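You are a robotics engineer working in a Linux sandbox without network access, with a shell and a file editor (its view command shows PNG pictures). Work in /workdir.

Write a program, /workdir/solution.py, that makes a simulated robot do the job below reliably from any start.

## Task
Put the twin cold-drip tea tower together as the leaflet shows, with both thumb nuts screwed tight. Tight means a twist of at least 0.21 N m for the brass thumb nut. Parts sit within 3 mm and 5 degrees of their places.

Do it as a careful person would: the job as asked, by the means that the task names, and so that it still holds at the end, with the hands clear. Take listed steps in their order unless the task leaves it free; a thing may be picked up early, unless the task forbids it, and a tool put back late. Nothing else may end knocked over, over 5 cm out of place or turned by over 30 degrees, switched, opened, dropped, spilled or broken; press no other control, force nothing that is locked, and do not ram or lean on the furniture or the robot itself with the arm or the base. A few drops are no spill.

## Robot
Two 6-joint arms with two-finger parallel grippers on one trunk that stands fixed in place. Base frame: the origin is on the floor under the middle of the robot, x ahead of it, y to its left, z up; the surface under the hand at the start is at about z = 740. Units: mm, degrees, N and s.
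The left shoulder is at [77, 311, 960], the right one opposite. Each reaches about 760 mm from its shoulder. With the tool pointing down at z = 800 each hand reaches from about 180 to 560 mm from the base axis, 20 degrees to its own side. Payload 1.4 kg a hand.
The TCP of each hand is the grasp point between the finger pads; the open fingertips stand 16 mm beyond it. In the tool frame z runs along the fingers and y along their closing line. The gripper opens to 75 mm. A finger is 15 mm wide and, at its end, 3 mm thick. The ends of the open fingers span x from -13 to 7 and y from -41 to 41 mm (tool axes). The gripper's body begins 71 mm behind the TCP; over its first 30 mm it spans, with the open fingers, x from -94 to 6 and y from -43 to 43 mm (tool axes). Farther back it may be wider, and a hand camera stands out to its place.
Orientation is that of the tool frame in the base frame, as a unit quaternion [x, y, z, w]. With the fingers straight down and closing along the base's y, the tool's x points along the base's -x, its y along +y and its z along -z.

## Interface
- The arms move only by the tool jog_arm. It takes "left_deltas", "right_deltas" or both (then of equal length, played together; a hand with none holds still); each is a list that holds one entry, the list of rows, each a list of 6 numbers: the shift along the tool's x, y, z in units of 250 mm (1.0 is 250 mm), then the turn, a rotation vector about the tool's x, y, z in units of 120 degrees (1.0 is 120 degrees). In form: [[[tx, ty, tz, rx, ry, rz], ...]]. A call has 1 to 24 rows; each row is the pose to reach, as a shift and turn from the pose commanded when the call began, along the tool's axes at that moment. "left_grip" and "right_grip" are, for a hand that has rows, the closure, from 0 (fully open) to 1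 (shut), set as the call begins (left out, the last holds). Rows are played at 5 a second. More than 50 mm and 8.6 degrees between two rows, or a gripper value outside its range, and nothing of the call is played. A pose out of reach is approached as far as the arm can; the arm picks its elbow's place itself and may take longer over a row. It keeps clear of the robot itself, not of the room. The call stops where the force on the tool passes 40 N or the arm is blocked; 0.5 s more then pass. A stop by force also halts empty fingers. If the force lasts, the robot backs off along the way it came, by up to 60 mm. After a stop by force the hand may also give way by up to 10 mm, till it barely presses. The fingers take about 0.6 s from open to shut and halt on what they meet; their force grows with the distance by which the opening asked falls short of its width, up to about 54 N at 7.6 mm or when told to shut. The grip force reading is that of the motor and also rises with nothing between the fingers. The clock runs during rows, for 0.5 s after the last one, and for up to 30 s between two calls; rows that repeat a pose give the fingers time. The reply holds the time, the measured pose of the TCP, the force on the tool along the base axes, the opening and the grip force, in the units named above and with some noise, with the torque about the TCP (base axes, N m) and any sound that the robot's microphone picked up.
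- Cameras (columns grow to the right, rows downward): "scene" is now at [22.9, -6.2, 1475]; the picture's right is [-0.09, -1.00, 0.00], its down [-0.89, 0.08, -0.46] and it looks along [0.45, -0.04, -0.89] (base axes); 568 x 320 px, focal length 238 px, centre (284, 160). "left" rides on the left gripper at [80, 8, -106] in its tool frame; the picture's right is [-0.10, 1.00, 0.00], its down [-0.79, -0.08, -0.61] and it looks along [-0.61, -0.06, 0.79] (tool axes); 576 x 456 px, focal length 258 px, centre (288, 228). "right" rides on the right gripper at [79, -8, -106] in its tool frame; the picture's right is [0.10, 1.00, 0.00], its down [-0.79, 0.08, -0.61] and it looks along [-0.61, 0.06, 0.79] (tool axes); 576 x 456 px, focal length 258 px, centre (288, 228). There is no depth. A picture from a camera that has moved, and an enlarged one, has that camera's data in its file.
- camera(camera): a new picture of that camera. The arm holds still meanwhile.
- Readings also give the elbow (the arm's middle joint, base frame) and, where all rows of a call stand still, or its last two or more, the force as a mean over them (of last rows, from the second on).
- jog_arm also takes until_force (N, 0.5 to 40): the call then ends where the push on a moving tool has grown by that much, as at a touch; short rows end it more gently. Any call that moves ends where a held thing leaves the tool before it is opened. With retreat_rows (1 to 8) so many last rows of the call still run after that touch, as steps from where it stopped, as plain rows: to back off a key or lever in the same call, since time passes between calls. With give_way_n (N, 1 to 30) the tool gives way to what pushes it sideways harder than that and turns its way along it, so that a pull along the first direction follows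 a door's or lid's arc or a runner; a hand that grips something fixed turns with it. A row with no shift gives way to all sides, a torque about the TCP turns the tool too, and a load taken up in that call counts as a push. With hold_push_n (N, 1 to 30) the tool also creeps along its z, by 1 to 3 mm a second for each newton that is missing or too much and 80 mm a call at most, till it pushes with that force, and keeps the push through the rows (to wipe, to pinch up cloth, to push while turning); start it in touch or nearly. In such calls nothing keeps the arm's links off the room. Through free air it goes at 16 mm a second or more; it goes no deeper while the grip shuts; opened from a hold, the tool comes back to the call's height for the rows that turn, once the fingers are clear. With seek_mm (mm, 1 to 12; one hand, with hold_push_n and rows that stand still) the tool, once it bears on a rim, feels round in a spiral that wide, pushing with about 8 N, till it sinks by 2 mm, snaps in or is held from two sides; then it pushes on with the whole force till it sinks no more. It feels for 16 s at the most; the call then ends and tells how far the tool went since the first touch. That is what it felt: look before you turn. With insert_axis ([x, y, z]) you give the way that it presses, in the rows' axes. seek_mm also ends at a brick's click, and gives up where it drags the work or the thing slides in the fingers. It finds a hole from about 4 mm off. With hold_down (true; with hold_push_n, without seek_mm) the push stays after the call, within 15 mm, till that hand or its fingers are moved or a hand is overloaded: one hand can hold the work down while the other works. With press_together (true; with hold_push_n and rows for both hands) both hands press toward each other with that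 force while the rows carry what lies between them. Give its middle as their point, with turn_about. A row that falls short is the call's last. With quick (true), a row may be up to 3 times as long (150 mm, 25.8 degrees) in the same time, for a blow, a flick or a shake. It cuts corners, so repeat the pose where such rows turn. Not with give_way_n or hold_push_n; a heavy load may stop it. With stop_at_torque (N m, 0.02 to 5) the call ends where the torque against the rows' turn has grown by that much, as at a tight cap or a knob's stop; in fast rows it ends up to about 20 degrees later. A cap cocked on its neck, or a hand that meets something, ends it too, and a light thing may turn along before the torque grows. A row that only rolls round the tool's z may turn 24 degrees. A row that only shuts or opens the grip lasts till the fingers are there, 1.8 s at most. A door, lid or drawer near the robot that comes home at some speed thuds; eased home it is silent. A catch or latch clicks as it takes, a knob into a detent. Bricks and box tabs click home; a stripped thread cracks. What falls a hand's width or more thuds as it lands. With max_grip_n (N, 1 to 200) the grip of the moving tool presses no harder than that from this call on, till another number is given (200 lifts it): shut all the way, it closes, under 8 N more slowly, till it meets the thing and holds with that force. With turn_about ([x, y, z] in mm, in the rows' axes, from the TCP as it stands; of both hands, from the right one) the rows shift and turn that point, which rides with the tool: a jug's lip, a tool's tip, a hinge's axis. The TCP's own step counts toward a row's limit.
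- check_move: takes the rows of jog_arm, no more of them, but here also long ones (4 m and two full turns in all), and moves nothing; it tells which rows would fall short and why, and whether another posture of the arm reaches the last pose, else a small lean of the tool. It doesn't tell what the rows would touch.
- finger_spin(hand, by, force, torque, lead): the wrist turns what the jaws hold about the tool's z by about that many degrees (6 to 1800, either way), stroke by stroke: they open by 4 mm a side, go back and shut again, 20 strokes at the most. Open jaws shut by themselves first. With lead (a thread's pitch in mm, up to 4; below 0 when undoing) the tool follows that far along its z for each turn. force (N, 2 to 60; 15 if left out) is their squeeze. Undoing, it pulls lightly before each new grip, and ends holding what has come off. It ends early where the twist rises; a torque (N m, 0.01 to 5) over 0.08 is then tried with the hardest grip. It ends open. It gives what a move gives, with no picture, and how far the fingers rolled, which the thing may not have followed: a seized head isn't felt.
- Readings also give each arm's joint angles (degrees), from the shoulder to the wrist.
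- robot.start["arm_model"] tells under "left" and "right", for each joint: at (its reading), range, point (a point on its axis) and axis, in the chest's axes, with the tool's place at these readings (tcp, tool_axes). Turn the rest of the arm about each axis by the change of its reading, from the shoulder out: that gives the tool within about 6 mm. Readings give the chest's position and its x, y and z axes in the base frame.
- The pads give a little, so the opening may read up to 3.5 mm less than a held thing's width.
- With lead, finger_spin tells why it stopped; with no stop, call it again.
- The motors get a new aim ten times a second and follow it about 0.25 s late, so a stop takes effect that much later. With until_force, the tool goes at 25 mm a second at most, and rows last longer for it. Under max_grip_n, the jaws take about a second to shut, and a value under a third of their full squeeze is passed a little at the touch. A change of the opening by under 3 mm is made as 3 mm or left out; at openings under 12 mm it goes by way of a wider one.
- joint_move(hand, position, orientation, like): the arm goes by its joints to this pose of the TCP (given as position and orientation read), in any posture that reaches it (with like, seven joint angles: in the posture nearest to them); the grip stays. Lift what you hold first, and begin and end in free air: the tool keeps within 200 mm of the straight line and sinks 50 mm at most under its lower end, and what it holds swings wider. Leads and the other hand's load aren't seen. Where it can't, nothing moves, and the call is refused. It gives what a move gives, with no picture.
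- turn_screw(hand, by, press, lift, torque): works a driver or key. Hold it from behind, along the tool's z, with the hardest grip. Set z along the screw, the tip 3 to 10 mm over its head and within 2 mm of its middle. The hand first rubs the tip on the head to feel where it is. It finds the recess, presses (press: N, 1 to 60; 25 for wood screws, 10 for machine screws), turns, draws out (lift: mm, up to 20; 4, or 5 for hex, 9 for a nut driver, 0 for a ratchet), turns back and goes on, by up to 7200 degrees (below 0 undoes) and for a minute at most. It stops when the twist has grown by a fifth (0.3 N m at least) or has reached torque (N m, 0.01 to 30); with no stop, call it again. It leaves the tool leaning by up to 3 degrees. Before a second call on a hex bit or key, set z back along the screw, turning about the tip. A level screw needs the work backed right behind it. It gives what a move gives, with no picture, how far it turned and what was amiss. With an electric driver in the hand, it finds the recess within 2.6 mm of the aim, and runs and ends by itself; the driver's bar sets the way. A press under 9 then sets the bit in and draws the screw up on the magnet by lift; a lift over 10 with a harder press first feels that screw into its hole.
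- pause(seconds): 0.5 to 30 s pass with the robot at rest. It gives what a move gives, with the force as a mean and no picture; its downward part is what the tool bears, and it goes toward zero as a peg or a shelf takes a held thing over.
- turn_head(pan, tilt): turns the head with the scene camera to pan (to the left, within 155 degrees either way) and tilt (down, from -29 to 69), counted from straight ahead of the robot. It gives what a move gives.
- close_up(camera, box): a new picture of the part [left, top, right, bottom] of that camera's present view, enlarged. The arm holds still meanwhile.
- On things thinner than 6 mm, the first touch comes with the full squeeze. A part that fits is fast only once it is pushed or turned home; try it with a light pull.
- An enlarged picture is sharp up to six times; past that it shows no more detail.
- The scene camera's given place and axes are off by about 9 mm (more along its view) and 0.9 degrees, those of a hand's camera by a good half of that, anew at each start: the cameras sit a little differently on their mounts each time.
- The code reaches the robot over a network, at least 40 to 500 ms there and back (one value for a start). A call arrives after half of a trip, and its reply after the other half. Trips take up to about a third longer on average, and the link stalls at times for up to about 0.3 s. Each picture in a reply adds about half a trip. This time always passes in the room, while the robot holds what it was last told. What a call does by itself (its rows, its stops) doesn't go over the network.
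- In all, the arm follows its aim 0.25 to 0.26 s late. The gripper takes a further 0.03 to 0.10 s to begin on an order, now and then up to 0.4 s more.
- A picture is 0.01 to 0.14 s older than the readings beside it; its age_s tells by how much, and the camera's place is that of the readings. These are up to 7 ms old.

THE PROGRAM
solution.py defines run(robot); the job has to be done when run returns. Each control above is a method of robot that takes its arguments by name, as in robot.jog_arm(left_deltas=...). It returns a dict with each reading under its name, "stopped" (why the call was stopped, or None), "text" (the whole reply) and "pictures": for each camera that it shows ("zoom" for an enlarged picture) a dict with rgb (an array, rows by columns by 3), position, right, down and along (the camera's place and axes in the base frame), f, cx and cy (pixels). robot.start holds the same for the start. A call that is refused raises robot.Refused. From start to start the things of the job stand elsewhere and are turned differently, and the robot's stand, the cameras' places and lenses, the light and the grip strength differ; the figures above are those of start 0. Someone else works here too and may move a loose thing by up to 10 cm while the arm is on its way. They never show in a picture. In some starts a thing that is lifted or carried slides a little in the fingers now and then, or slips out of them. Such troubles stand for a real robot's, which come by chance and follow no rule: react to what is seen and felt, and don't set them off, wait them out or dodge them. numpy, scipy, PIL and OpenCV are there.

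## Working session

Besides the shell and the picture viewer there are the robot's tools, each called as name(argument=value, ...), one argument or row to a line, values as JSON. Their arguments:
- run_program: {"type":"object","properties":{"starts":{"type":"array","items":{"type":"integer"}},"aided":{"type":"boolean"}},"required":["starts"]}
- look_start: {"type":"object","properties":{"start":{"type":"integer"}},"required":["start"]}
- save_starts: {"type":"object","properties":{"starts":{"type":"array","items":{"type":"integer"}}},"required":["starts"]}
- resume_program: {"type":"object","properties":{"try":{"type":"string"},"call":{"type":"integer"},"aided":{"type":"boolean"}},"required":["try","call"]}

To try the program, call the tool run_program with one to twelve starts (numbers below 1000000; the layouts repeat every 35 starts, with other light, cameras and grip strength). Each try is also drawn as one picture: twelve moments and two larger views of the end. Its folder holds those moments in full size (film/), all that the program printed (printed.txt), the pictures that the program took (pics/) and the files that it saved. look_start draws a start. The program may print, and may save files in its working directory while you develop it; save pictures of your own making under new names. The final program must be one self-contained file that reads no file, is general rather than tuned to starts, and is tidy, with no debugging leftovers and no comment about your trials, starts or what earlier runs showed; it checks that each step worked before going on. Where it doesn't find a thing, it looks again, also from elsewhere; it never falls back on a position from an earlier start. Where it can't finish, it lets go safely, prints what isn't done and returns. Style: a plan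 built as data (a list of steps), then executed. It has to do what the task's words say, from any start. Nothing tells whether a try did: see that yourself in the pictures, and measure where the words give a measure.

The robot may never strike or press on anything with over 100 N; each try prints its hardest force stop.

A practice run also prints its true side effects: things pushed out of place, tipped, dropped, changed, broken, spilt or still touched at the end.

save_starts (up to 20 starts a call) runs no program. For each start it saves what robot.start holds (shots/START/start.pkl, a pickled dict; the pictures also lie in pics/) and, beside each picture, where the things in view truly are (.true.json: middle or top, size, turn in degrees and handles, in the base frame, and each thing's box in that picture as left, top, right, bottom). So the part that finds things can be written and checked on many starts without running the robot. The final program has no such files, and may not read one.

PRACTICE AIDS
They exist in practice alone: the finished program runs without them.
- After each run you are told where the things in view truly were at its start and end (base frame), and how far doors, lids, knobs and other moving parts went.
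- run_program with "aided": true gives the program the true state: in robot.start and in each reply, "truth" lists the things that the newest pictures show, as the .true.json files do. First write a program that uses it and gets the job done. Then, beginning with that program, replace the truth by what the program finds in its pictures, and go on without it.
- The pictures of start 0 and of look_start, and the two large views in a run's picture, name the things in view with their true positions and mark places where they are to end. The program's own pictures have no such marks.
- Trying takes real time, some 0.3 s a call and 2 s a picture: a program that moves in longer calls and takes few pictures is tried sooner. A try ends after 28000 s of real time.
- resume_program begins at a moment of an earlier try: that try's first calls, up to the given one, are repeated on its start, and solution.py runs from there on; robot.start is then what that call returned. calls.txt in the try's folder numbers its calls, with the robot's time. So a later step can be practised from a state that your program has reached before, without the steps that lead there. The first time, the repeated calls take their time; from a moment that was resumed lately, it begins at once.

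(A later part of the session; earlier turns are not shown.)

```bash
cd /workdir; cat src/40_arm.py src/50_rig.py
```

```text
# ---------------------------------------------------------------------------- the arms

LIMITS = np.array([[-148, -88, 24, -88, 6, -118], [173, 118, 175, 88, 174, 118]]) * DEG
AXES = (2, 1, 1, 1, 2, 0)
STRAIGHT = np.array([0, 0, 90, 0, 90, 0]) * DEG
FLANGE = shift(166.3, 0, -44) @ spin(1, 90 * DEG)
MASSES = np.array([0, 1.47, 0.98, 0.47, 0.4, 0.7])
MASS_CENTRES = np.array([(0, 0, 0), (0, 0, 132), (122, 0, 54), (55, 0, 0), (35, 0, 0), (80, 0, 0)])
FLEX = np.array([0, 0.04, 0.08, 0.2, 0.5, 0]) * DEG
SLOP = np.array([0, 0.05, 0, 0.08, 0.05, 0]) * DEG
STIFFNESS = np.array([80, 80, 80, 10, 10, 10.0])
PLAY = np.array([0.115, 0, 0, 0, 0, 0]) * DEG


class Linkage:
    """Kinematics of one arm as its motors count, and the calibrated way from there to the true pose."""

    def __init__(self, side):
        self.links = pose(at=[(60, 300 * side, 960), (20, 0, 0), (0, 0, 264), (245, 0, 60), (74, 0, 0), (0, 0, 0)])
        self.side, self.signs = side, np.array([-side, 1, 1, 1, side, -side])
        self.trunk, self.offsets, self.flex = np.eye(4), np.zeros(6), FLEX.copy()

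    def steps(self, q):
        angles = (q - STRAIGHT) * self.signs
        return [self.links[j] @ spin(AXES[j], angles[..., j]) for j in range(6)]

    def frames(self, q):
        """Poses of the six links and the tool."""
        return np.stack(list(itertools.accumulate(self.steps(q) + [FLANGE], np.matmul)), -3)

    def forward(self, q):
        return self.frames(q)[..., 6, :, :]

    def backward(self, T):
        """Joint angles for tool poses; not a number where a pose is out of reach."""
        wrist = (T @ inverse(FLANGE))
        x, y, z = np.moveaxis(wrist[..., :3, 3] - self.links[0, :3, 3], -1, 0)
        azimuth = np.arctan2(y, x)
        M = spin(2, -azimuth) @ wrist
        pitch = np.arctan2(-M[..., 2, 0], M[..., 0, 0])
        yaw, roll = np.arcsin(np.clip(M[..., 1, 0], -1, 1)), np.arctan2(-M[..., 1, 2], M[..., 1, 1])
        out, up = np.hypot(x, y) - 20 - 74 * np.cos(pitch), z + 74 * np.sin(pitch)
        upper, fore, span = 264, np.hypot(245, 60), np.hypot(out, up)
        with np.errstate(invalid="ignore", divide="ignore"):
            shoulder = np.arctan2(out, up) - np.arccos((upper ** 2 + span ** 2 - fore ** 2) / (2 * upper * span))
            elbow = np.pi + np.arctan2(60, 245) - np.arccos((upper ** 2 + fore ** 2 - span ** 2) / (2 * upper * fore))
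        return np.stack([-self.side * azimuth, shoulder, elbow, pitch - shoulder - elbow + np.pi / 2,
                         np.pi / 2 + self.side * yaw, -self.side * roll], -1)

    def weight_torques(self, q):
        frames = self.frames(q)[..., :6, :3, :]
        centres = (frames @ np.c_[MASS_CENTRES, np.ones(6)][..., None])[..., 0]
        beyond = np.triu(np.ones((6, 6))) * MASSES
        levers = beyond @ centres - beyond.sum(1)[:, None] * frames[..., 3]
        axes = (frames[..., :3] @ np.eye(3)[list(AXES)][..., None])[..., 0] * self.signs[:, None]
        return (axes * np.cross(levers, -9.81e-3 * UP)).sum(-1)

    def strain(self, q, force, moment=(0, 0, 0)):
        """How far the joints have to be aimed beyond their angles for the tool to exert a force and a moment (N m)."""
        frames = self.frames(q)
        axes = (frames[..., :6, :3, :3] @ np.eye(3)[list(AXES)][..., None])[..., 0] * self.signs[:, None]
        levers = (frames[..., 6:, :3, 3] - frames[..., :6, :3, 3]) / 1000
        return (axes * (np.cross(levers, force) + moment)).sum(-1) / STIFFNESS

    def true_angles(self, q, drift=0):
        torques = self.weight_torques(q)
        return q + self.offsets + self.flex * torques + SLOP * np.tanh(torques / 0.05) - PLAY * drift

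    def true_frames(self, q, drift=0):
        return self.trunk @ self.frames(self.true_angles(q, drift))

    def angles_for(self, T):
        """The motor angles that bring the tool truly to these poses."""
        wanted = self.backward(inverse(self.trunk) @ T)
        return 2 * wanted - self.offsets - self.true_angles(wanted - self.offsets)


def leeway(q):
    """Degrees to the nearest joint limit; less where the wrist comes close to the shoulder's upright axis."""
    upper, fore, last = np.moveaxis(np.cumsum(q[..., 1:4], -1), -1, 0)
    out = 20 + 264 * np.sin(upper) + 245 * np.sin(fore) - 60 * np.cos(fore) + 74 * np.sin(last)
    return np.nan_to_num(np.minimum(np.minimum(q - LIMITS[0], LIMITS[1] - q).min(-1) / DEG, (out - 70) / 3), nan=-99)


def finger_shape(side):
    """A finger in the tool frame with the gripper shut. Sections are (z, least x, most x, thickness)."""
    sections = [(16, -9, 6, 3), (-10, -24, 5, 7), (-36, -53, 5, 16), (-54, -94, 5, 25), (-68, -94, 5, 25)]
    shape = Shape()
    for pair in zip(sections, sections[1:]):
        shape.hull(np.array([(x, side * y, z) for z, x0, x1, thick in pair for x in (x0, x1) for y in (0, thick)], float))
    return shape


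def hand_shape(side):
    """The gripper's body and motor, the camera's stalk and the camera."""
    shape = Shape().box((-94, 6), (-43, 43), (-90, -68)).box((-92, -16), (-29, 29), (-165, -90))
    shape.box((-16, 72), (-12, 12), (-130, -118))
    return shape.hull(np.array([(x, side * y, z) for x, z in ((80, -104), (99, -124), (84, -138), (64, -118)) for y in (-12, 22)], float))


LINK_SHAPES = {
    1: Shape().box((-40, 40), (-45, 45), (-30, 300)),
    2: Shape().box((-35, 270), (-42, 42), (20, 98)),
    3: Shape().box((-30, 105), (-35, 35), (-35, 75)),
    4: Shape().box((-35, 40), (-32, 32), (-32, 32)),
}
DECK = Thing(Shape().box((-200, 166), (-402, 402), (850, 892)), np.eye(4))
POSTS = Thing(Shape().box((-40, 40), (-40, 40), (890, 1440)).box((10, 110), (250, 350), (890, 1000))
              .box((10, 110), (-350, -250), (890, 1000)), np.eye(4))


# ---------------------------------------------------------------------------- hands and cameras

FULL_WIDTH, EMPTY = 75.0, 5.0
PARKED = np.array([-100, -10, 105, 80, 90, 0]) * DEG
ROW_SHIFT, ROW_TURN = 44.0, 7.8 * DEG
LAG = np.array([0.2, 0.3, 0.4, 0.45, 0.15, 0.25]) * DEG
MOST_BIAS = np.array([0.9, 1.3, 1.3, 3, 2, 3]) * DEG


class Trouble(Exception):
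    """Something did not work as meant."""


class Blocked(Trouble):
    """A move was stopped."""


def camera_pose(picture):
    u, _, v = np.linalg.svd(np.transpose([picture["right"], picture["down"], picture["along"]]))
    return pose(u @ v, picture["position"])


class Hand(Linkage):
    """One arm: what its motors read, what they were last told, and what it holds."""

    def __init__(self, name, start):
        super().__init__(1 if name == "left" else -1)
        self.name, self.q, self.aim, self.drift = name, None, None, 0
        self.held, self.grip, self.origin = None, None, None
        self.note(start)
        self.aim, self.bias, self.in_step = self.q, np.zeros(6), False
        self.lens, self.eye_error = start["pictures"][name], np.eye(4)
        self.mount = inverse(self.forward(self.q)) @ camera_pose(self.lens)
        self.body, self.fingers = hand_shape(self.side), [finger_shape(side) for side in SIDES]
        self.finger_skins = [finger.skin(8) for finger in self.fingers]
        self.skins = [(link, shape.skin(32), 14) for link, shape in LINK_SHAPES.items()] + [(6, self.body.skin(15), 4)]

    def note(self, reply):
        T = pose(Rotation.from_quat(reply[self.name + "_orientation"]).as_matrix(), reply[self.name + "_position"])
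        q = self.backward(T)
        if np.isnan(q).any():
            q = np.delete(reply[self.name + "_joint angles"], 2) * DEG
        if self.q is not None and abs(q[0] - self.q[0]) > 0.06 * DEG:
            self.drift = np.sign(self.aim[0] - q[0])
        self.q, self.width = q, reply[self.name + "_width"]

    def tool(self):
        return self.true_frames(self.q, self.drift)[6]

    def wanted(self):
        """The pose that the arm was last meant to take; its aim lies beyond that by the bias."""
        return self.true_frames(self.aim - self.bias)[6]

    def efforts(self, way):
        """How many rows' worth each step between the postures is."""
        poses = self.forward(way)
        steps = inverse(poses[:-1]) @ poses[1:]
        return np.max([np.linalg.norm(steps[:, :3, 3], axis=1) / ROW_SHIFT, Rotation.from_matrix(steps[:, :3, :3]).magnitude() / ROW_TURN,
                       np.abs(np.diff(way, axis=0)).max(1) / (12 * DEG)], 0)

    def eye(self):
        return self.tool() @ self.mount @ self.eye_error

    def parts(self):
        frames = self.true_frames(self.q, self.drift)
        return ([Thing(shape, frames[link]) for link, shape in LINK_SHAPES.items()] + [Thing(self.body, frames[6])]
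                + [Thing(finger, frames[6] @ shift(0, side * self.width / 2, 0)) for side, finger in zip(SIDES, self.fingers)])

    def load(self):
        return apply(self.grip, self.held.shape.skin(12)) if self.held else None

    def points(self, q, width, load=None):
        """Points on the arm's surface at each posture, and the extra room that each is to be given."""
        frames = self.true_frames(q).astype(np.float32)
        skins = self.skins + [(6, skin + (0, side * width / 2, 0), 0) for side, skin in zip(SIDES, self.finger_skins)]
        if load is not None:
            skins = skins + [(6, load, 0)]
        points = np.concatenate([apply(frames[:, link], skin).astype(np.float32) for link, skin, _ in skins], 1)
        return points, np.concatenate([np.full(len(skin), room, np.float32) for _, skin, room in skins])


def clearance(points, extra, things, enough, floor=-np.inf):
    """For each set of points, its least distance from the things and the floor, up to what is enough."""
    gaps = np.minimum(points[..., 2] - floor - extra, enough)
    flat, flat_gaps, flat_extra = points.reshape(-1, 3), gaps.reshape(-1), np.tile(extra, len(points))
    x, y, z = np.ascontiguousarray(flat.T)
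    for thing in things:
        corners = thing.corners()
        low, high = corners.min(0) - enough - 14, corners.max(0) + enough + 14
        near = np.flatnonzero((z < high[2]) & (y > low[1]) & (y < high[1]) & (x > low[0]) & (x < high[0]))
        if len(near):
            planes, local = thing.planes().astype(np.float32), flat[near].T
            depth = np.min([(solid[:, :3] @ local + solid[:, 3:]).max(0) for solid in planes], 0)
            flat_gaps[near] = np.minimum(flat_gaps[near], depth - flat_extra[near])
    return gaps.min(1)


class Rig:
    """The robot's controls, in calibrated terms, and the things known to be around it."""

    def __init__(self, robot):
        self.robot, self.things, self.fences, self.base, self.map = robot, [], [], None, None
        self.lost, self.refuted, self.leads, self.caddy_load = set(), [], [], []
        self.random, self.variety = np.random.default_rng(0), 0.0
        self.hands = [Hand(name, robot.start) for name in ("left", "right")]
        self.head_lens, self.head_error = robot.start["pictures"]["scene"], np.eye(4)

    def call(self, control, **arguments):
        try:
            reply = getattr(self.robot, control)(**arguments)
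        except self.robot.Refused as refusal:
            raise Trouble(f"{control} was refused: {refusal}") from None
        if "left_position" in reply:
            for hand in self.hands:
                hand.note(reply)
                if hand.held:
                    hand.held.T = hand.tool() @ hand.grip
        return reply

    def play(self, hand, postures, opening=None, **options):
        """Plays one row for each posture. The opening, in mm, is set as the first row begins."""
        if np.isnan(postures).any():
            raise Trouble(f"a move is out of the {hand.name} arm's reach")
        if not hand.in_step and np.any(postures != hand.aim):
            self.catch_up(hand)
        way = np.vstack([hand.aim, postures])
        postures = np.vstack([np.linspace(a, b, int(0.93 * effort) + 2)[1:] for a, b, effort in zip(way, way[1:], hand.efforts(way))])
        for first in range(0, len(postures), 24):
            part = np.array(postures[first:first + 24])
            steps = inverse(hand.forward(hand.aim)) @ hand.forward(part)
            rows = np.c_[steps[:, :3, 3] / 250, Rotation.from_matrix(steps[:, :3, :3]).as_rotvec() / (120 * DEG)]
            if opening is not None:
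                options[hand.name + "_grip"] = float(np.clip(1 - opening / FULL_WIDTH, 0, 1))
            before, hand.aim = hand.aim, part[-1]
            try:
                reply = self.call("jog_arm", **{hand.name + "_deltas": [rows.tolist()]}, **options)
            except Trouble:
                hand.aim = before
                raise
            if reply["stopped"] or "out of reach" in reply["text"] or np.abs(hand.aim - hand.q).max() > 12 * DEG:
                hand.aim, hand.in_step = hand.q, False
                raise Blocked(reply["stopped"] or f"the {hand.name} arm fell short")
            if hand.held and hand.width < EMPTY:
                raise Trouble(f"the {hand.held.kind} has slipped out of the fingers")
        return reply

    def catch_up(self, hand):
        """Makes the arm's present pose its aim, which is unknown at the start and after a stop."""
        T = hand.forward(hand.q)
        hand.aim, hand.bias = hand.q, np.zeros(6)
        self.call("joint_move", hand=hand.name, position=T[:3, 3].tolist(),
                  orientation=Rotation.from_matrix(T[:3, :3]).as_quat().tolist(), like=np.insert(hand.q / DEG, 2, 0).tolist())
        hand.in_step = True

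    def rows_along(self, hand, way):
        """Postures for rows that follow a dense way and ease off at both of its ends."""
        effort = np.r_[0, np.cumsum(hand.efforts(way) + 1e-9)]
        count = int(effort[-1]) + 3
        speeds = np.minimum(1, 0.35 * np.minimum(np.arange(count) + 1, count - np.arange(count)))
        marks = np.cumsum(speeds) / speeds.sum() * effort[-1]
        return np.transpose([np.interp(marks, effort, angles) for angles in way.T])

    def swing(self, hand, corners, opening=None):
        """Moves through the postures, straight in joint angles."""
        corners = [hand.aim] + list(corners)
        legs = [self.rows_along(hand, np.linspace(a, b, 30)) for a, b in zip(corners, corners[1:])]
        return self.play(hand, np.vstack(legs), opening)

    def other(self, hand):
        return self.hands[hand is self.hands[0]]

    def holder(self, thing):
        return next((hand for hand in self.hands if hand.held is thing), None)

    def tower(self):
        return [thing for thing in self.things if thing.seat is not None]

    def loose(self):
        return [thing for thing in self.things if thing.seat is None]

    def obstacles(self, hand):
        return [thing for thing in self.things if thing is not hand.held] + self.fences + self.other(hand).parts()

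    def room(self, hand, q, width, obstacles, load=None, enough=30):
        """Clearance at each posture; far below zero beyond the joints' range. Gaps to the arm's own body count double."""
        gaps, good = np.full(len(q), -99.0), np.flatnonzero(leeway(q) > 0)
        upper_arm, wrist = Thing(LINK_SHAPES[1], np.eye(4)), len(hand.skins[0][1]) + len(hand.skins[1][1])
        for first in range(0, len(good), 200):
            chunk = good[first:first + 200]
            points, extra = hand.points(q[chunk], width, load)
            from_shoulder = apply(inverse(hand.true_frames(q[chunk])[:, 1]).astype(np.float32), points[:, wrist:])
            gaps[chunk] = np.min([clearance(points, extra, obstacles, enough, TABLE),
                                  2 * clearance(points[:, wrist:], extra[wrist:], [DECK, POSTS], enough / 2),
                                  2 * clearance(from_shoulder, extra[wrist:], [upper_arm], enough / 2)], 0)
        return gaps

    def route(self, hand, goal, width, margin=30):
        """Postures that lead to the goal with room to spare; near a tight end less room will do."""
        obstacles, load = self.obstacles(hand), hand.load()
        ends = np.clip([hand.aim, goal], LIMITS[0] + 1e-3, LIMITS[1] - 1e-3)
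        end_rooms, end_places = self.room(hand, ends, width, obstacles, load, margin), hand.forward(ends)[:, :3, 3]

        def free(a, b):
            way = np.linspace(a, b, int(np.abs(b - a).max() / (2 * DEG)) + 3)
            away = np.linalg.norm(hand.forward(way)[:, None, :3, 3] - end_places, axis=2)
            needed = np.minimum((end_rooms - 2 + 0.25 * np.maximum(away - 20, 0)).min(1), margin - 1)
            return all((self.room(hand, way[k::4], width, obstacles, load, margin) >= needed[k::4]).all() for k in (2, 0, 1, 3))

        if free(*ends):
            return [goal]
        tools = hand.true_frames(ends)[:, 6]
        offsets = [[0, 0, up] - back * T[:3, 2] for T in tools for up in (0, 50, 110, 180, 260) for back in (0, 50, 110)]
        vias = np.vstack([hand.angles_for(moved(np.repeat(tools, 15, 0), offsets)),
                          ends.mean(0) + self.random.normal(size=(150, 6)) * (np.abs(ends[1] - ends[0]) / 2 + 25 * DEG), [PARKED]])
        nodes = np.vstack([ends, vias[self.room(hand, vias, width, obstacles, load, margin) >= min(margin - 1, end_rooms.min())]])
        lengths = np.abs((nodes[:, None] - nodes) * (1.3, 1.3, 1, 0.8, 0.7, 0.6)).max(2) + 0.25
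        lengths[0, 1] = lengths[1, 0] = np.inf
        proven = set()
        for _ in range(250):
            before = dijkstra(lengths, indices=1, return_predecessors=True)[1]
            if before[0] < 0:
                break
            chain = [0]
            while chain[-1] != 1:
                chain.append(before[chain[-1]])
            for a, b in zip(chain, chain[1:]):
                if (a, b) not in proven and not free(nodes[a], nodes[b]):
                    lengths[a, b] = lengths[b, a] = np.inf
                    break
                proven.add((a, b))
            else:
                return list(nodes[chain[1:-1]]) + [goal]
        if margin > 12:
            return self.route(hand, goal, width, margin / 2)
        raise Trouble(f"no free way for the {hand.name} arm")

    def travel(self, hand, goal, opening=None, margin=30):
        if np.abs(goal - hand.aim).max() > 0.1 * DEG or opening is not None:
            self.swing(hand, self.route(hand, goal, max(hand.width, opening or 0), margin), opening)
            hand.bias = np.zeros(6)

    def glide(self, hand, T, pace=10, **options):
        """Moves the tool straight to a pose by about the pace, in mm, for each row."""
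        start = hand.wanted()
        twist = twist_of(inverse(start) @ T)
        count = int(max(np.linalg.norm(twist[:3]) / pace, np.linalg.norm(twist[3:]) / (0.3 * pace * DEG))) + 1
        way = hand.angles_for(np.array([blend(start, T, share) for share in np.r_[1:count + 1, count] / count]))
        if leeway(way).min() < -1:
            raise Trouble(f"a straight move is out of the {hand.name} arm's reach")
        return self.play(hand, way + hand.bias, **options)

    def settle(self, hand, T, back, tolerance, points=((0, 0, 0),), tries=6):
        """Comes up to a pose from behind, again and again, till friction lets the tool's points stop close enough."""
        goal = hand.angles_for(T)
        away = np.clip(7 * (hand.angles_for(moved(T, 2 * back)) - goal), -5 * DEG, 5 * DEG)
        if not hand.bias.any():
            hand.bias = -LAG * np.sign(away)
        away = np.sign(away) * np.maximum(np.abs(away), 1.2 * DEG)
        for attempt in range(tries):
            self.play(hand, goal + hand.bias + np.outer([0.7, 1, 1, 0.75, 0.5, 0.3, 0.13, 0, 0], away))
            misses = apply(hand.tool(), points) - apply(T, points)
            miss = np.linalg.norm(misses - 0.7 * np.outer(misses @ back, back), axis=1).max()
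            if miss < tolerance * (1 + 0.15 * attempt):
                break
            hand.bias = np.clip(hand.bias + (0.55 if attempt else 0.8) * np.clip(goal - hand.q, -DEG, DEG), -MOST_BIAS, MOST_BIAS)
            if attempt and misses.mean(0) @ back > 6:
                raise Blocked(f"something is in the {hand.name} hand's way")

    def set_opening(self, hand, opening, **options):
        self.play(hand, hand.aim[None], opening, **options)

    def turn_head(self, pan, tilt):
        self.call("turn_head", pan=pan, tilt=tilt)
        self.head_lens = self.call("camera", camera="scene")["pictures"]["scene"]

    def eye(self, hand):
        """Pose of a hand's camera, or of the head's for no hand."""
        return hand.eye() if hand else camera_pose(self.head_lens) @ self.head_error

    def pixels(self, hand, points):
        lens, local = hand.lens if hand else self.head_lens, apply(inverse(self.eye(hand)), points)
        return local[:, :2] / np.maximum(local[:, 2:], 1) * lens["f"] + (lens["cx"], lens["cy"])

    def snap(self, hand, box):
        return self.call("close_up", camera=hand.name if hand else "scene", box=[int(v) for v in box])["pictures"]["zoom"]

    def look(self, hand, points=None, border=8):
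        """A view from a hand's camera or the head's, enlarged so that the points fill it."""
        size = np.array((hand.lens if hand else self.head_lens)["rgb"].shape[1::-1])
        pixels = np.array([(0, 0), size]) if points is None else np.clip(self.pixels(hand, points), 0, size)
        span = size * np.clip(((np.ptp(pixels, axis=0) + 2 * border) / size).max(), 1 / 6, 1)
        low = np.clip((pixels.min(0) + pixels.max(0) - span) / 2, 0, size - span)
        picture = self.snap(hand, np.r_[low, low + span].round())
        return self.view(hand, picture["rgb"], picture["f"], (picture["cx"], picture["cy"]), camera_pose(picture))

    def view(self, hand, rgb, f, centre, given, turn=np.eye(4)):
        parts = [DECK] + [part for h in self.hands for part in h.parts()]
        blockers = grown(planes_of(parts), 2 if hand else 4) @ self.eye(hand) @ turn
        view = View(rgb, f, centre, blockers[blockers[..., 3].max(1) > 0])
        view.hand, view.given, view.turn, view.stances = hand, given, turn, {h: (tuple(h.q), h.drift) for h in self.hands}
        return view


class Fit(Adjustment):
    """An adjustment whose cameras ride on the robot. Reaches tell for some things by how many mm they may be off."""

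    def __init__(self, rig, reaches=(), calibrated=True):
        super().__init__()
        self.rig, self.reaches, self.jitter = rig, {rig.base: 0.25, **dict(reaches)}, (0.12 if calibrated else 0.06) * DEG
        self.tools, self.cameras, self.arms, self.anchors = {}, {}, {}, {}
        self.head = self.node(np.eye(4), spread(0.6, 0.05) if calibrated else spread((7, 7, 11), 0.8))
        for hand in rig.hands:
            root = self.node(hand.trunk @ hand.links[0], spread(0.3, 0.02) if calibrated else spread((12, 4, 4), (0.3, 0.7, 0)))
            eye = self.node(hand.eye_error, spread(0.35, 0.05) if calibrated else spread(2.8, 0.45))
            joints = np.full(6, 0.04) if calibrated else np.array([1.0, 0.4, 0.8, 2.8, 1.5, 1.9])
            self.arms[hand] = root, eye, self.unknowns(6), self.unknowns(6), joints * DEG, FLEX * (0 if calibrated else 0.3)

    def tool(self, hand, view):
        key = hand, view.stances[hand]
        if key not in self.tools:
            root, _, offsets, flexes, offset_sigmas, flex_sigmas = self.arms[hand]
            q, noise = np.array(key[1][0]), self.unknowns(6)
            node, torques = Node(root, inverse(hand.links[0])), hand.weight_torques(q)
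            for j, step in enumerate(hand.steps(hand.true_angles(q, key[1][1]))):
                basis = np.outer(np.eye(6)[3 + AXES[j]] * hand.signs[j], [offset_sigmas[j], flex_sigmas[j] * torques[j], self.jitter])
                node = Node(node, step, np.array([offsets[j], flexes[j], noise[j]]), basis)
            self.tools[key] = Node(node, FLANGE)
        return self.tools[key]

    def camera(self, view):
        if view not in self.cameras:
            if view.hand:
                mount = Node(self.tool(view.hand, view), inverse(view.hand.forward(np.array(view.stances[view.hand][0]))) @ view.given)
                node = under(mount, self.arms[view.hand][1])
            else:
                node = Node(None, view.given @ self.rig.head_error, self.head.columns, self.head.basis)
            self.cameras[view] = Node(node, view.turn)
        return self.cameras[view]

    def anchor(self, thing):
        """The node of a thing, with the freedom that its situation leaves it. A held thing's is in the tool frame."""
        if thing not in self.anchors:
            reach, holder, parent, T = self.reaches.get(thing, 2.0), self.rig.holder(thing), None, thing.T
            about = pose(spin(2, heading(T))[:3, :3], thing.centre())
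            if holder:
                about, T, doubts = np.eye(4), holder.grip, spread((reach, 0.7, reach), (0.25 * reach, 1.2 * reach, 0.25 * reach))
            elif thing is self.rig.base:
                doubts = spread((reach, reach, 0), (0, 0, reach / 3))
            elif thing.seat is not None:
                parent, T = self.anchor(self.rig.base), inverse(self.rig.base.T) @ T
                about, doubts = T, spread(reach / 3, reach / (10 if thing.kind == "shelf" else 3))
                if thing.kind == "nut":
                    doubts = spread((0.2, 0.2, reach / 2), 0)
            elif thing.kind == "shelf":
                doubts = spread((reach, reach, min(reach, 5)), (min(reach, 5), min(reach / 2, 3), reach / 2))
            elif thing.kind in BULKY:
                doubts = spread((reach, reach, 0), (0, 0, reach / 2))
            elif standing(T) and (T[2, 3] < TABLE + 14 or thing.kind == "nut"):
                doubts = spread((reach, reach, min(reach, 3) if thing.kind in ("tank", "chamber") else 0.5), (0.7, 0.7, 0))
            else:
                doubts = spread((reach, reach, min(reach, 2.5)), 1.5 * reach)
            self.anchors[thing] = Node(self.node(about, doubts, parent), inverse(about) @ T)
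        return self.anchors[thing]

    def place(self, thing, view):
        holder = self.rig.holder(thing)
        return under(self.tool(holder, view), self.anchor(thing)) if holder else self.anchor(thing)

    def spot(self, view, thing, **options):
        others = planes_of(t for t in self.rig.things if t is not thing)
        return self.see(view, self.camera(view), self.place(thing, view), thing.shape, others, **options)

    def spot_tower(self, view, without=(), **options):
        """Fits all that is built so far as one shape."""
        shape, built = Shape(), [thing for thing in self.rig.tower() if thing not in without]
        for thing in built:
            shape.join(thing.shape, inverse(self.rig.base.T) @ thing.T)
        others = planes_of(t for t in self.rig.things if t not in built)
        return self.see(view, self.camera(view), self.anchor(self.rig.base), shape, others, slack=0.25, **options)

    def commit(self):
        """Makes the estimate what is known of the things."""
        if self.rig.base in self.anchors:
            change = self.pose(self.anchors[self.rig.base]) @ inverse(self.rig.base.T)
            for thing in self.rig.tower():
                thing.T = change @ thing.T
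        for thing, node in self.anchors.items():
            holder, thing.T = self.rig.holder(thing), self.pose(node)
            if holder:
                holder.grip, thing.T = thing.T, holder.tool() @ thing.T

    def adopt(self):
        """Makes the estimate the robot's calibration."""
        self.rig.head_error = self.rig.head_error @ self.pose(self.head)
        for hand, (root, eye, offsets, flexes, offset_sigmas, flex_sigmas) in self.arms.items():
            hand.trunk, hand.eye_error = self.pose(root) @ inverse(hand.links[0]), self.pose(eye)
            hand.offsets, hand.flex = hand.offsets + offset_sigmas * self.x[offsets], hand.flex + flex_sigmas * self.x[flexes]
```

```bash
cd /workdir; cat src/65_calibration.py; cat dev/harness.py; cat dev/brief.sh
```

```text
# ---------------------------------------------------------------------------- taking stock

UNSURVEYED = Thing(Shape().box(*FIELD, (TABLE, TABLE + 100)), np.eye(4))


def viewpoints(rig, hand, target, distances, margin, count=2500):
    """Postures with room around them from which a hand's camera has the target just above the fingers."""
    forward = unit(rig.random.normal(size=(count, 3)))
    forward[:, 2] = -np.abs(forward[:, 2])
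    right = unit(np.cross(forward, rig.random.normal(size=(count, 3))))
    places = target - forward * rig.random.uniform(*distances, (count, 1))
    cameras = pose(np.stack([right, np.cross(forward, right), forward], -1), places) @ spin(0, -12 * DEG)
    q = hand.angles_for(cameras @ inverse(hand.mount @ hand.eye_error))
    q = q[leeway(q) > 6]
    return q[rig.room(hand, q, hand.width, rig.obstacles(hand), hand.load(), margin) >= margin - 0.1]


def tour(q, count, start):
    """Some of the postures that differ most from each other, in a short order."""
    chosen = [q[np.linalg.norm(q - q.mean(0), axis=1).argmax()]]
    while len(chosen) < count:
        chosen.append(q[np.linalg.norm((q[:, None] - chosen) / q.std(0) ** 0.5, axis=2).min(1).argmax()])
    for _ in range(count):
        start = chosen.pop(np.abs(chosen - start).max(1).argmin())
        yield start


def calibrate(rig, base, overview):
    """Finds the errors of the joints and of the three cameras from many views of the tower's base."""
    fit = Fit(rig, {base: 25}, calibrated=False)
    fit.spot(overview, base)
    for hand in rig.hands:
        postures = viewpoints(rig, hand, apply(base.T, (0, 0, 90)), (240, 450), 50, 9000)
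        if len(postures) < 12:
            raise Trouble(f"the {hand.name} hand cannot look at the base")
        seen = 0
        for q in tour(postures, 9, hand.aim):
            rig.travel(hand, q, margin=45)
            view = rig.look(hand, base.corners(), 45)
            seen += fit.spot(view, base, least=0.45).used
            view.forget()
        rig.travel(hand, PARKED, margin=45)
        if seen < 6:
            raise Trouble(f"the {hand.name} hand's camera could not be calibrated")
    if not fit.spot(rig.look(None, base.corners()), base, least=0.5).used:
        raise Trouble("the base has not stayed in its place")
    fit.polish(2)
    TRACE(fit, "calibration")
    fit.adopt()
    fit.commit()


def tower_corners(rig):
    return np.vstack([thing.corners() for thing in rig.tower()])


def follow_tower(rig, view):
    """Checks in a view from the head that the tower has not moved, and finds it again if it has."""
    outcomes = []
    for reach in (2, 12, 50, 50):
        fit = Fit(rig, {rig.base: reach})
        fit.random = rig.random
        sighting = fit.spot_tower(view, least=0.45)
        NOTE("tower", reach, sighting.quality, sighting.count, twist_of(inverse(rig.base.T) @ fit.pose(fit.anchor(rig.base))))
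        outcomes.append((sighting.quality - 0.05 * (reach > 2), fit, sighting.used))
        if sighting.quality > 0.62 or reach == 2 and sighting.count < 150:
            break
    _, fit, seen = max(outcomes, key=lambda outcome: outcome[0])
    ends = [(side * ROD_X, 0, 0) for side in SIDES]
    if np.abs(apply(fit.pose(fit.anchor(rig.base)), ends) - apply(rig.base.T, ends)).max() > 2:
        fit.commit()
    return seen or len(outcomes) == 1


def lacking(rig):
    kinds = [thing.kind for thing in rig.things]
    return {kind: count - kinds.count(kind) for kind, count in STOCK.items() if kinds.count(kind) < count}


def forget(rig, part):
    """Gives a part up as lost; it may now lie anyhow."""
    rig.things.remove(part)
    rig.leads.append((part.kind, part.centre()))
    rig.lost.add(part.kind)


def caddy_of(rig):
    return next((thing for thing in rig.things if thing.kind == "caddy"), None)


def in_caddy(caddy, thing):
    return caddy is not None and any(kind == thing.kind and np.linalg.norm(apply(caddy.T, at) - thing.T[:3, 3]) < 12 for kind, *at in CADDY_PLACES)


def gather(rig, view, region=FIELD, hints=()):
    """Adds those of the lacking things that a view shows: on the table, in the caddy or at a hinted pose."""
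    region = np.clip(region, rig.map.extent[:, :1], rig.map.extent[:, 1:])
    for kind in STOCK:
        caddy = caddy_of(rig)
        guesses = [(k, caddy.T @ shift(*at)) for k, *at in CADDY_PLACES if caddy] + list(hints)
        for thing in [Thing(SHAPES[k], T, k) for k, T in guesses if k == kind]:
            if kind in lacking(rig) and not overlaps(thing, [t for t in rig.things if t.kind == kind]):
                fit = Fit(rig, {thing: 3})
                sighting = fit.spot(view, thing, least=0.6)
                if sighting.used and sighting.count > 25:
                    fit.commit()
                    rig.things.append(thing)
                    NOTE("guessed", kind, thing.centre(), sighting.quality, sighting.count)
        while kind in lacking(rig) and find(rig, view, kind, lacking(rig)[kind], region):
            if kind == "caddy":
                rig.things += [Thing(SHAPES[k], caddy_of(rig).T @ shift(*at), k) for k, *at in rig.caddy_load]


def patches_to_search(rig):
    """Patches of points all over the table, first those of which the head saw least."""
    patches = []
    for x, y in itertools.product((230, 440, 650), (-480, -240, 0, 240, 480)):
        patch = np.array(list(itertools.product(np.arange(x - 80, x + 110, 20), np.arange(y - 120, y + 130, 20), [TABLE + 15])), float)
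        unseen = rig.map.unseen(patch, rig.things)
        urgency = unseen.mean() - 0.0016 * np.hypot(x - 230, (y + 350) / 3) + 0.03 * rig.random.normal()
        patches.append((urgency, np.vstack([patch[unseen], patch[::3]])))
    return [patch for _, patch in sorted(patches, key=lambda entry: -entry[0])]


def around(point, distance):
    return point + distance * np.vstack([np.eye(3), -np.eye(3)])


def look_closely(rig, points, half_width, steepness=0.4):
    """A view from a free hand that shows as many of the points as can be, in a list that is empty if neither can look."""
    target = (points.min(0) + points.max(0)) / 2
    for hand in sorted(rig.hands, key=lambda h: -h.side * target[1]):
        q = viewpoints(rig, hand, target, (2 * half_width + 60, 2 * half_width + 160), 35)[:120]
        if len(q) and not hand.held:
            eyes = (hand.true_frames(q)[:, 6] @ hand.mount)[:, :3, 3]
            things = planes_of(t for t in rig.things + [DECK] if np.linalg.norm(t.centre() - target) > 30)
            merits = [steepness * unit(eye - target)[2] - hidden(points, eye, things).mean() for eye in eyes]
            rig.travel(rig.other(hand), PARKED)
            rig.travel(hand, q[np.argmax(merits + 0.04 * rig.random.normal(size=len(q)))], FULL_WIDTH)
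            return [rig.look(hand, around(target, half_width))]
    return []


def take_stock(rig, hints=()):
    """Checks all that is known from above, and looks for what is lacking, from close by if need be."""
    for hand in rig.hands:
        rig.travel(hand, PARKED)
    view, caddy = overhead(rig), caddy_of(rig)
    rig.map = TableMap(rig, view)
    if not follow_tower(rig, view):
        raise Trouble("the tower is not to be seen")
    for thing in [thing for thing in rig.loose() if not in_caddy(caddy, thing)]:
        fit = Fit(rig, {thing: 1.5})
        sighting = fit.spot(view, thing, least=0.5)
        if not sighting.used and sighting.count > 25:
            NOTE("gone", thing.kind, thing.centre(), sighting.quality, sighting.count)
            load = [t for t in rig.loose() if thing is caddy and in_caddy(caddy, t)]
            if thing is caddy:
                rig.caddy_load = [(t.kind, *apply(inverse(caddy.T), t.T[:3, 3])) for t in load]
            rig.things = [t for t in rig.things if t not in load + [thing]]
    gather(rig, view, hints=hints)
    rig.fences = [UNSURVEYED]
    try:
        leads, rig.leads = rig.leads + [(kind, apply(T, SHAPES[kind].centre())) for kind, T in hints], []
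        searches = [({kind}, around(place + 15 * UP, 25)) for kind, place in leads[:8]]
        for kinds, points in searches + [(set(STOCK) - {"leaflet", "rack"}, patch) for patch in patches_to_search(rig)]:
            if kinds & set(lacking(rig)):
                NOTE("searching", str(lacking(rig)), points.mean(0))
                for view in look_closely(rig, points, 150):
                    gather(rig, view, points.mean(0)[:2, None] + (-200, 200), hints)
        rig.lost |= set(lacking(rig))
        for hand in rig.hands:
            rig.travel(hand, PARKED)
    finally:
        rig.fences = []


def survey(rig, _):
    """Parks the arms high above whatever stands on the table, calibrates them, and finds all things."""
    rig.things, rig.base, rig.map, rig.leads, rig.caddy_load = [], None, None, [], CADDY_PLACES
    for hand in rig.hands:
        if np.abs(hand.aim - PARKED).max() > 5 * DEG:
            lifted = np.maximum(hand.q - np.array([0, 22, 0, 0, 0, 0]) * DEG, LIMITS[0])
            rig.swing(hand, [lifted, np.r_[min(lifted[0], -35 * DEG), lifted[1:]], PARKED], FULL_WIDTH)
    rig.turn_head(-5 + rig.variety * rig.random.normal(), 59)
    view = overhead(rig)
    find(rig, view, "leaflet", 1, calibrated=False)
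    for base in find(rig, view, "base", 1, calibrated=False):
        base.T, rig.fences = base.T @ spin(2, np.pi * (base.T[0, 0] > 0)), [UNSURVEYED]
        try:
            calibrate(rig, base, view)
        except Trouble:
            for hand in rig.hands:
                rig.travel(hand, PARKED, margin=45)
            raise
        rig.things, rig.base, base.seat = [base], base, np.eye(4)
        return take_stock(rig)
    raise Trouble("the base is not to be seen")
import pickle,time,os,builtins,sys,traceback,glob,resource
sys.path[:0]=['/workdir/dev','/workdir']
import viz
np.set_printoptions(precision=2,suppress=True,linewidth=200)
_f=open('out.txt','w');T0=time.time();cv2.setNumThreads(1)
def print(*a): builtins.print(*a,file=_f,flush=True)
class Spy:
    def __init__(s,robot): s.r=robot;s.start=robot.start;s.Refused=robot.Refused;s.log=[('start',{},s.strip(robot.start))];s.n=0;s.t=robot.start.get('t',0);s.seen=[];s.tf=open('truth.txt','w');s.truths(robot.start);s.last=robot.start
    def strip(s,r):
        d=dict(r); d['pictures']={k:{a:b for a,b in v.items() if a!='rgb'} for k,v in r.get('pictures',{}).items()}; return d
    def truths(s,r):
        for t in r.get('truth') or []:
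            if not any(o['name']==t['name'] and o['centre']==t['centre'] for o in s.seen[-60:]):
                s.seen.append(t);builtins.print('#%d'%s.n,t['name'],t['centre'],t.get('yaw'),t.get('tilt'),file=s.tf,flush=True)
    def __getattr__(s,name):
        def f(**kw):
            if time.time()-T0>BUDGET: raise RuntimeError('dev budget over')
            s.n+=1;r=getattr(s.r,name)(**kw);s.log.append((name,{k:np.float32(v) if k.endswith('deltas') else v for k,v in kw.items()},s.strip(r)));s.t=r.get('t',s.t);s.truths(r)
            if 'left_moment' in r: s.last=r
            if r.get('stopped'): print('   STOP',s.n,name,r['stopped'])
            extra=r.get('text','');extra=extra[extra.find('head pan'):].split('\n')[1:] if name=='jog_arm' else []
            if extra: print('   TEXT',s.n,extra)
            return r
        return f
    def save(s): pickle.dump(s.log,open('log.pkl','wb'))
    def stamp(s): return '[#%d t%.0f real%.0f cpu%.0f %dMB]'%(s.n,s.t,time.time()-T0,time.process_time(),resource.getrusage(resource.RUSAGE_SELF).ru_maxrss/1024)
HAND_STATE='q bias aim drift width in_step trunk offsets flex eye_error grip origin'.split()
RIG_STATE='head_lens head_error lost refuted leads caddy_load'.split()
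def checkpoint(rig,tag,**extra):
    spy=rig.robot;idx=lambda t:rig.things.index(t) if t in rig.things else None
    st=dict(start=spy.start,t=spy.t,n=spy.n,base=idx(rig.base),extra=extra,**{k:getattr(rig,k) for k in RIG_STATE},
        things=[{k:v for k,v in t.__dict__.items() if k!='shape'} for t in rig.things],hands=[dict({k:getattr(h,k) for k in HAND_STATE},held=idx(h.held)) for h in rig.hands])
    pickle.dump(st,open('ck_%04d.pkl'%spy.n,'wb'));print('CK',tag,spy.stamp())
def restore(spy,path):
    st=pickle.load(open(path,'rb'));spy.start=st['start'];spy.n=st['n'];rig=Rig(spy)
    for k in RIG_STATE:
        if k in st: setattr(rig,k,st[k])
    maps=sorted(glob.glob(os.path.dirname(path)+'/v/*_map.pkl'));maps=[m for m in maps if int(os.path.basename(m)[:4])<=st['n']]
    for m in maps[:1]+maps[-1:]:
        d=pickle.load(open(m,'rb'))[0];v=View(np.ascontiguousarray(cv2.imdecode(d['jpg'],1)[:,:,::-1]),d['f'],d['centre']+.5,d['blockers']);v.turn=d['turn'];rig.map=TableMap(rig,v)
        os.makedirs('v',exist_ok=True);open('v/'+os.path.basename(m),'wb').write(open(m,'rb').read())
    for d in st['things']:
        t=Thing(SHAPES[d['kind']],d['T'],d['kind']);t.__dict__.update(d);rig.things.append(t)
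    rig.base=rig.things[st['base']]
    for h,d in zip(rig.hands,st['hands']): h.__dict__.update(d);h.held=None if d['held'] is None else rig.things[d['held']]
    return rig,st['extra']
SPY=[None]
def begin(robot):
    spy=SPY[0]=Spy(robot)
    if robot.start.get('t',0.5)==0 and robot.start.get('pictures'): return Rig(spy),{}
    return restore(spy,open('/workdir/dev/resume.txt').read().strip())
def fmt(a):
    if isinstance(a,np.ndarray) and a.shape==(6,): a=a/[1,1,1,DEG,DEG,DEG]
    if isinstance(a,(list,tuple,np.ndarray)) and len(a) and not isinstance(a[0],str): return str(np.round(np.array(a,float),2).tolist()).replace(', ',' ').replace('.0 ',' ').replace('.0]',']')
    return '%.2f'%a if isinstance(a,float) else str(a)
def NOTE(*a): print('  #%d'%SPY[0].n,*map(fmt,a))
def FORCE(h): return SPY[0].last[h.name+'_contact_force']
def MOMENT(h): return SPY[0].last[h.name+'_moment']
def packed(rig,v,eye,things): return dict(jpg=cv2.imencode('.jpg',v.rgb[:,:,::-1],[1,97,cv2.IMWRITE_JPEG_SAMPLING_FACTOR,cv2.IMWRITE_JPEG_SAMPLING_FACTOR_444])[1],f=v.f,centre=v.centre,blockers=v.blockers,hand=v.hand and v.hand.name,eye=eye,things=things,given=v.given,turn=v.turn,stances=[v.stances[h] for h in rig.hands])
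def KEEP_VIEW(rig,v,name):
    os.makedirs('v',exist_ok=True);n='v/%04d_%s'%(SPY[0].n,name)
    pickle.dump([packed(rig,v,rig.eye(v.hand)@v.turn,[(t.kind,t.T,False) for t in rig.things])],open(n+'.pkl','wb'))
    I=np.ascontiguousarray((255*(v.rgb/255.)**.8).astype(np.uint8));cam=rig.eye(v.hand)@v.turn
    for t in rig.things:
        P=v.outline(cam,t.shape,t.T,np.zeros((0,FACES,4)),7)[0]
        for p in v.project(apply(inverse(cam)@t.T,P)): cv2.circle(I,(int(p[0]*16),int(p[1]*16)),12,(255,0,255),-1,cv2.LINE_AA,4)
    cv2.imwrite(n+'.jpg',I[:,:,::-1])
def TRACE(fit,name):
    if fit is None: return
    if isinstance(fit,Thing): fit.note=name;return
    views=list(dict.fromkeys(s.view for s in fit.tried))
    NOTE(name,' | '.join(' '.join('%s:%.2f/%d'%(s.kind[:2],s.quality,s.count) for s in fit.tried if s.view is v) for v in views))
    os.makedirs('v',exist_ok=True)
    pickle.dump([packed(fit.rig,v,fit.pose(fit.camera(v)),[(t.kind,fit.pose(fit.place(t,v)) if t in fit.anchors else t.T,t in fit.anchors) for t in fit.rig.things]) for v in views],open('v/%04d_%s.pkl'%(SPY[0].n,name),'wb'))
    viz.sheet([viz.overlay(fit,[s for s in fit.tried if s.view is v],1) for v in views[(name=='calibration'):]],'v/%04d_%s.jpg'%(SPY[0].n,name),1800)
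_spot=Fit.spot
def spot(self,view,thing,**k):
    s=_spot(self,view,thing,**k);s.kind=thing.kind;self.__dict__.setdefault('tried',[]).append(s);return s
Fit.spot=spot
_st=Fit.spot_tower
def spot_tower(self,view,*a,**k):
    s=_st(self,view,*a,**k);s.kind='TW';self.__dict__.setdefault('tried',[]).append(s);return s
Fit.spot_tower=spot_tower
_gather=gather
def gather(rig,view,*a,**k):
    _gather(rig,view,*a,**k);KEEP_VIEW(rig,view,'search' if view.hand else 'map')
def run(robot):
    rig,extra=begin(robot);spy=rig.robot
    try:
        for k in range(extra.get('step',0),LAST):
            print('STEP',k,PLAN[k])
            if not carry_out(rig,PLAN[k]):
                print('GAVE UP');free_hands(rig,PLAN[k]);break
            checkpoint(rig,'done %d'%k,step=k+1)
        else: print('FINISHED')
        for h in rig.hands: rig.travel(h,PARKED)
        KEEP_VIEW(rig,rig.look(None,tower_corners(rig),10),'end')
    except Exception: print(traceback.format_exc())
    finally: spy.save();print('END',spy.stamp())
LAST=len(PLAN);BUDGET=7000
for d in "$@"; do echo "== $d"; grep -vE '^  #' $d/out.txt | grep -v '^STEP' | awk '/^CK/{l=$0;next}{if(l)print l;l="";print}' | cut -c1-200; done
```

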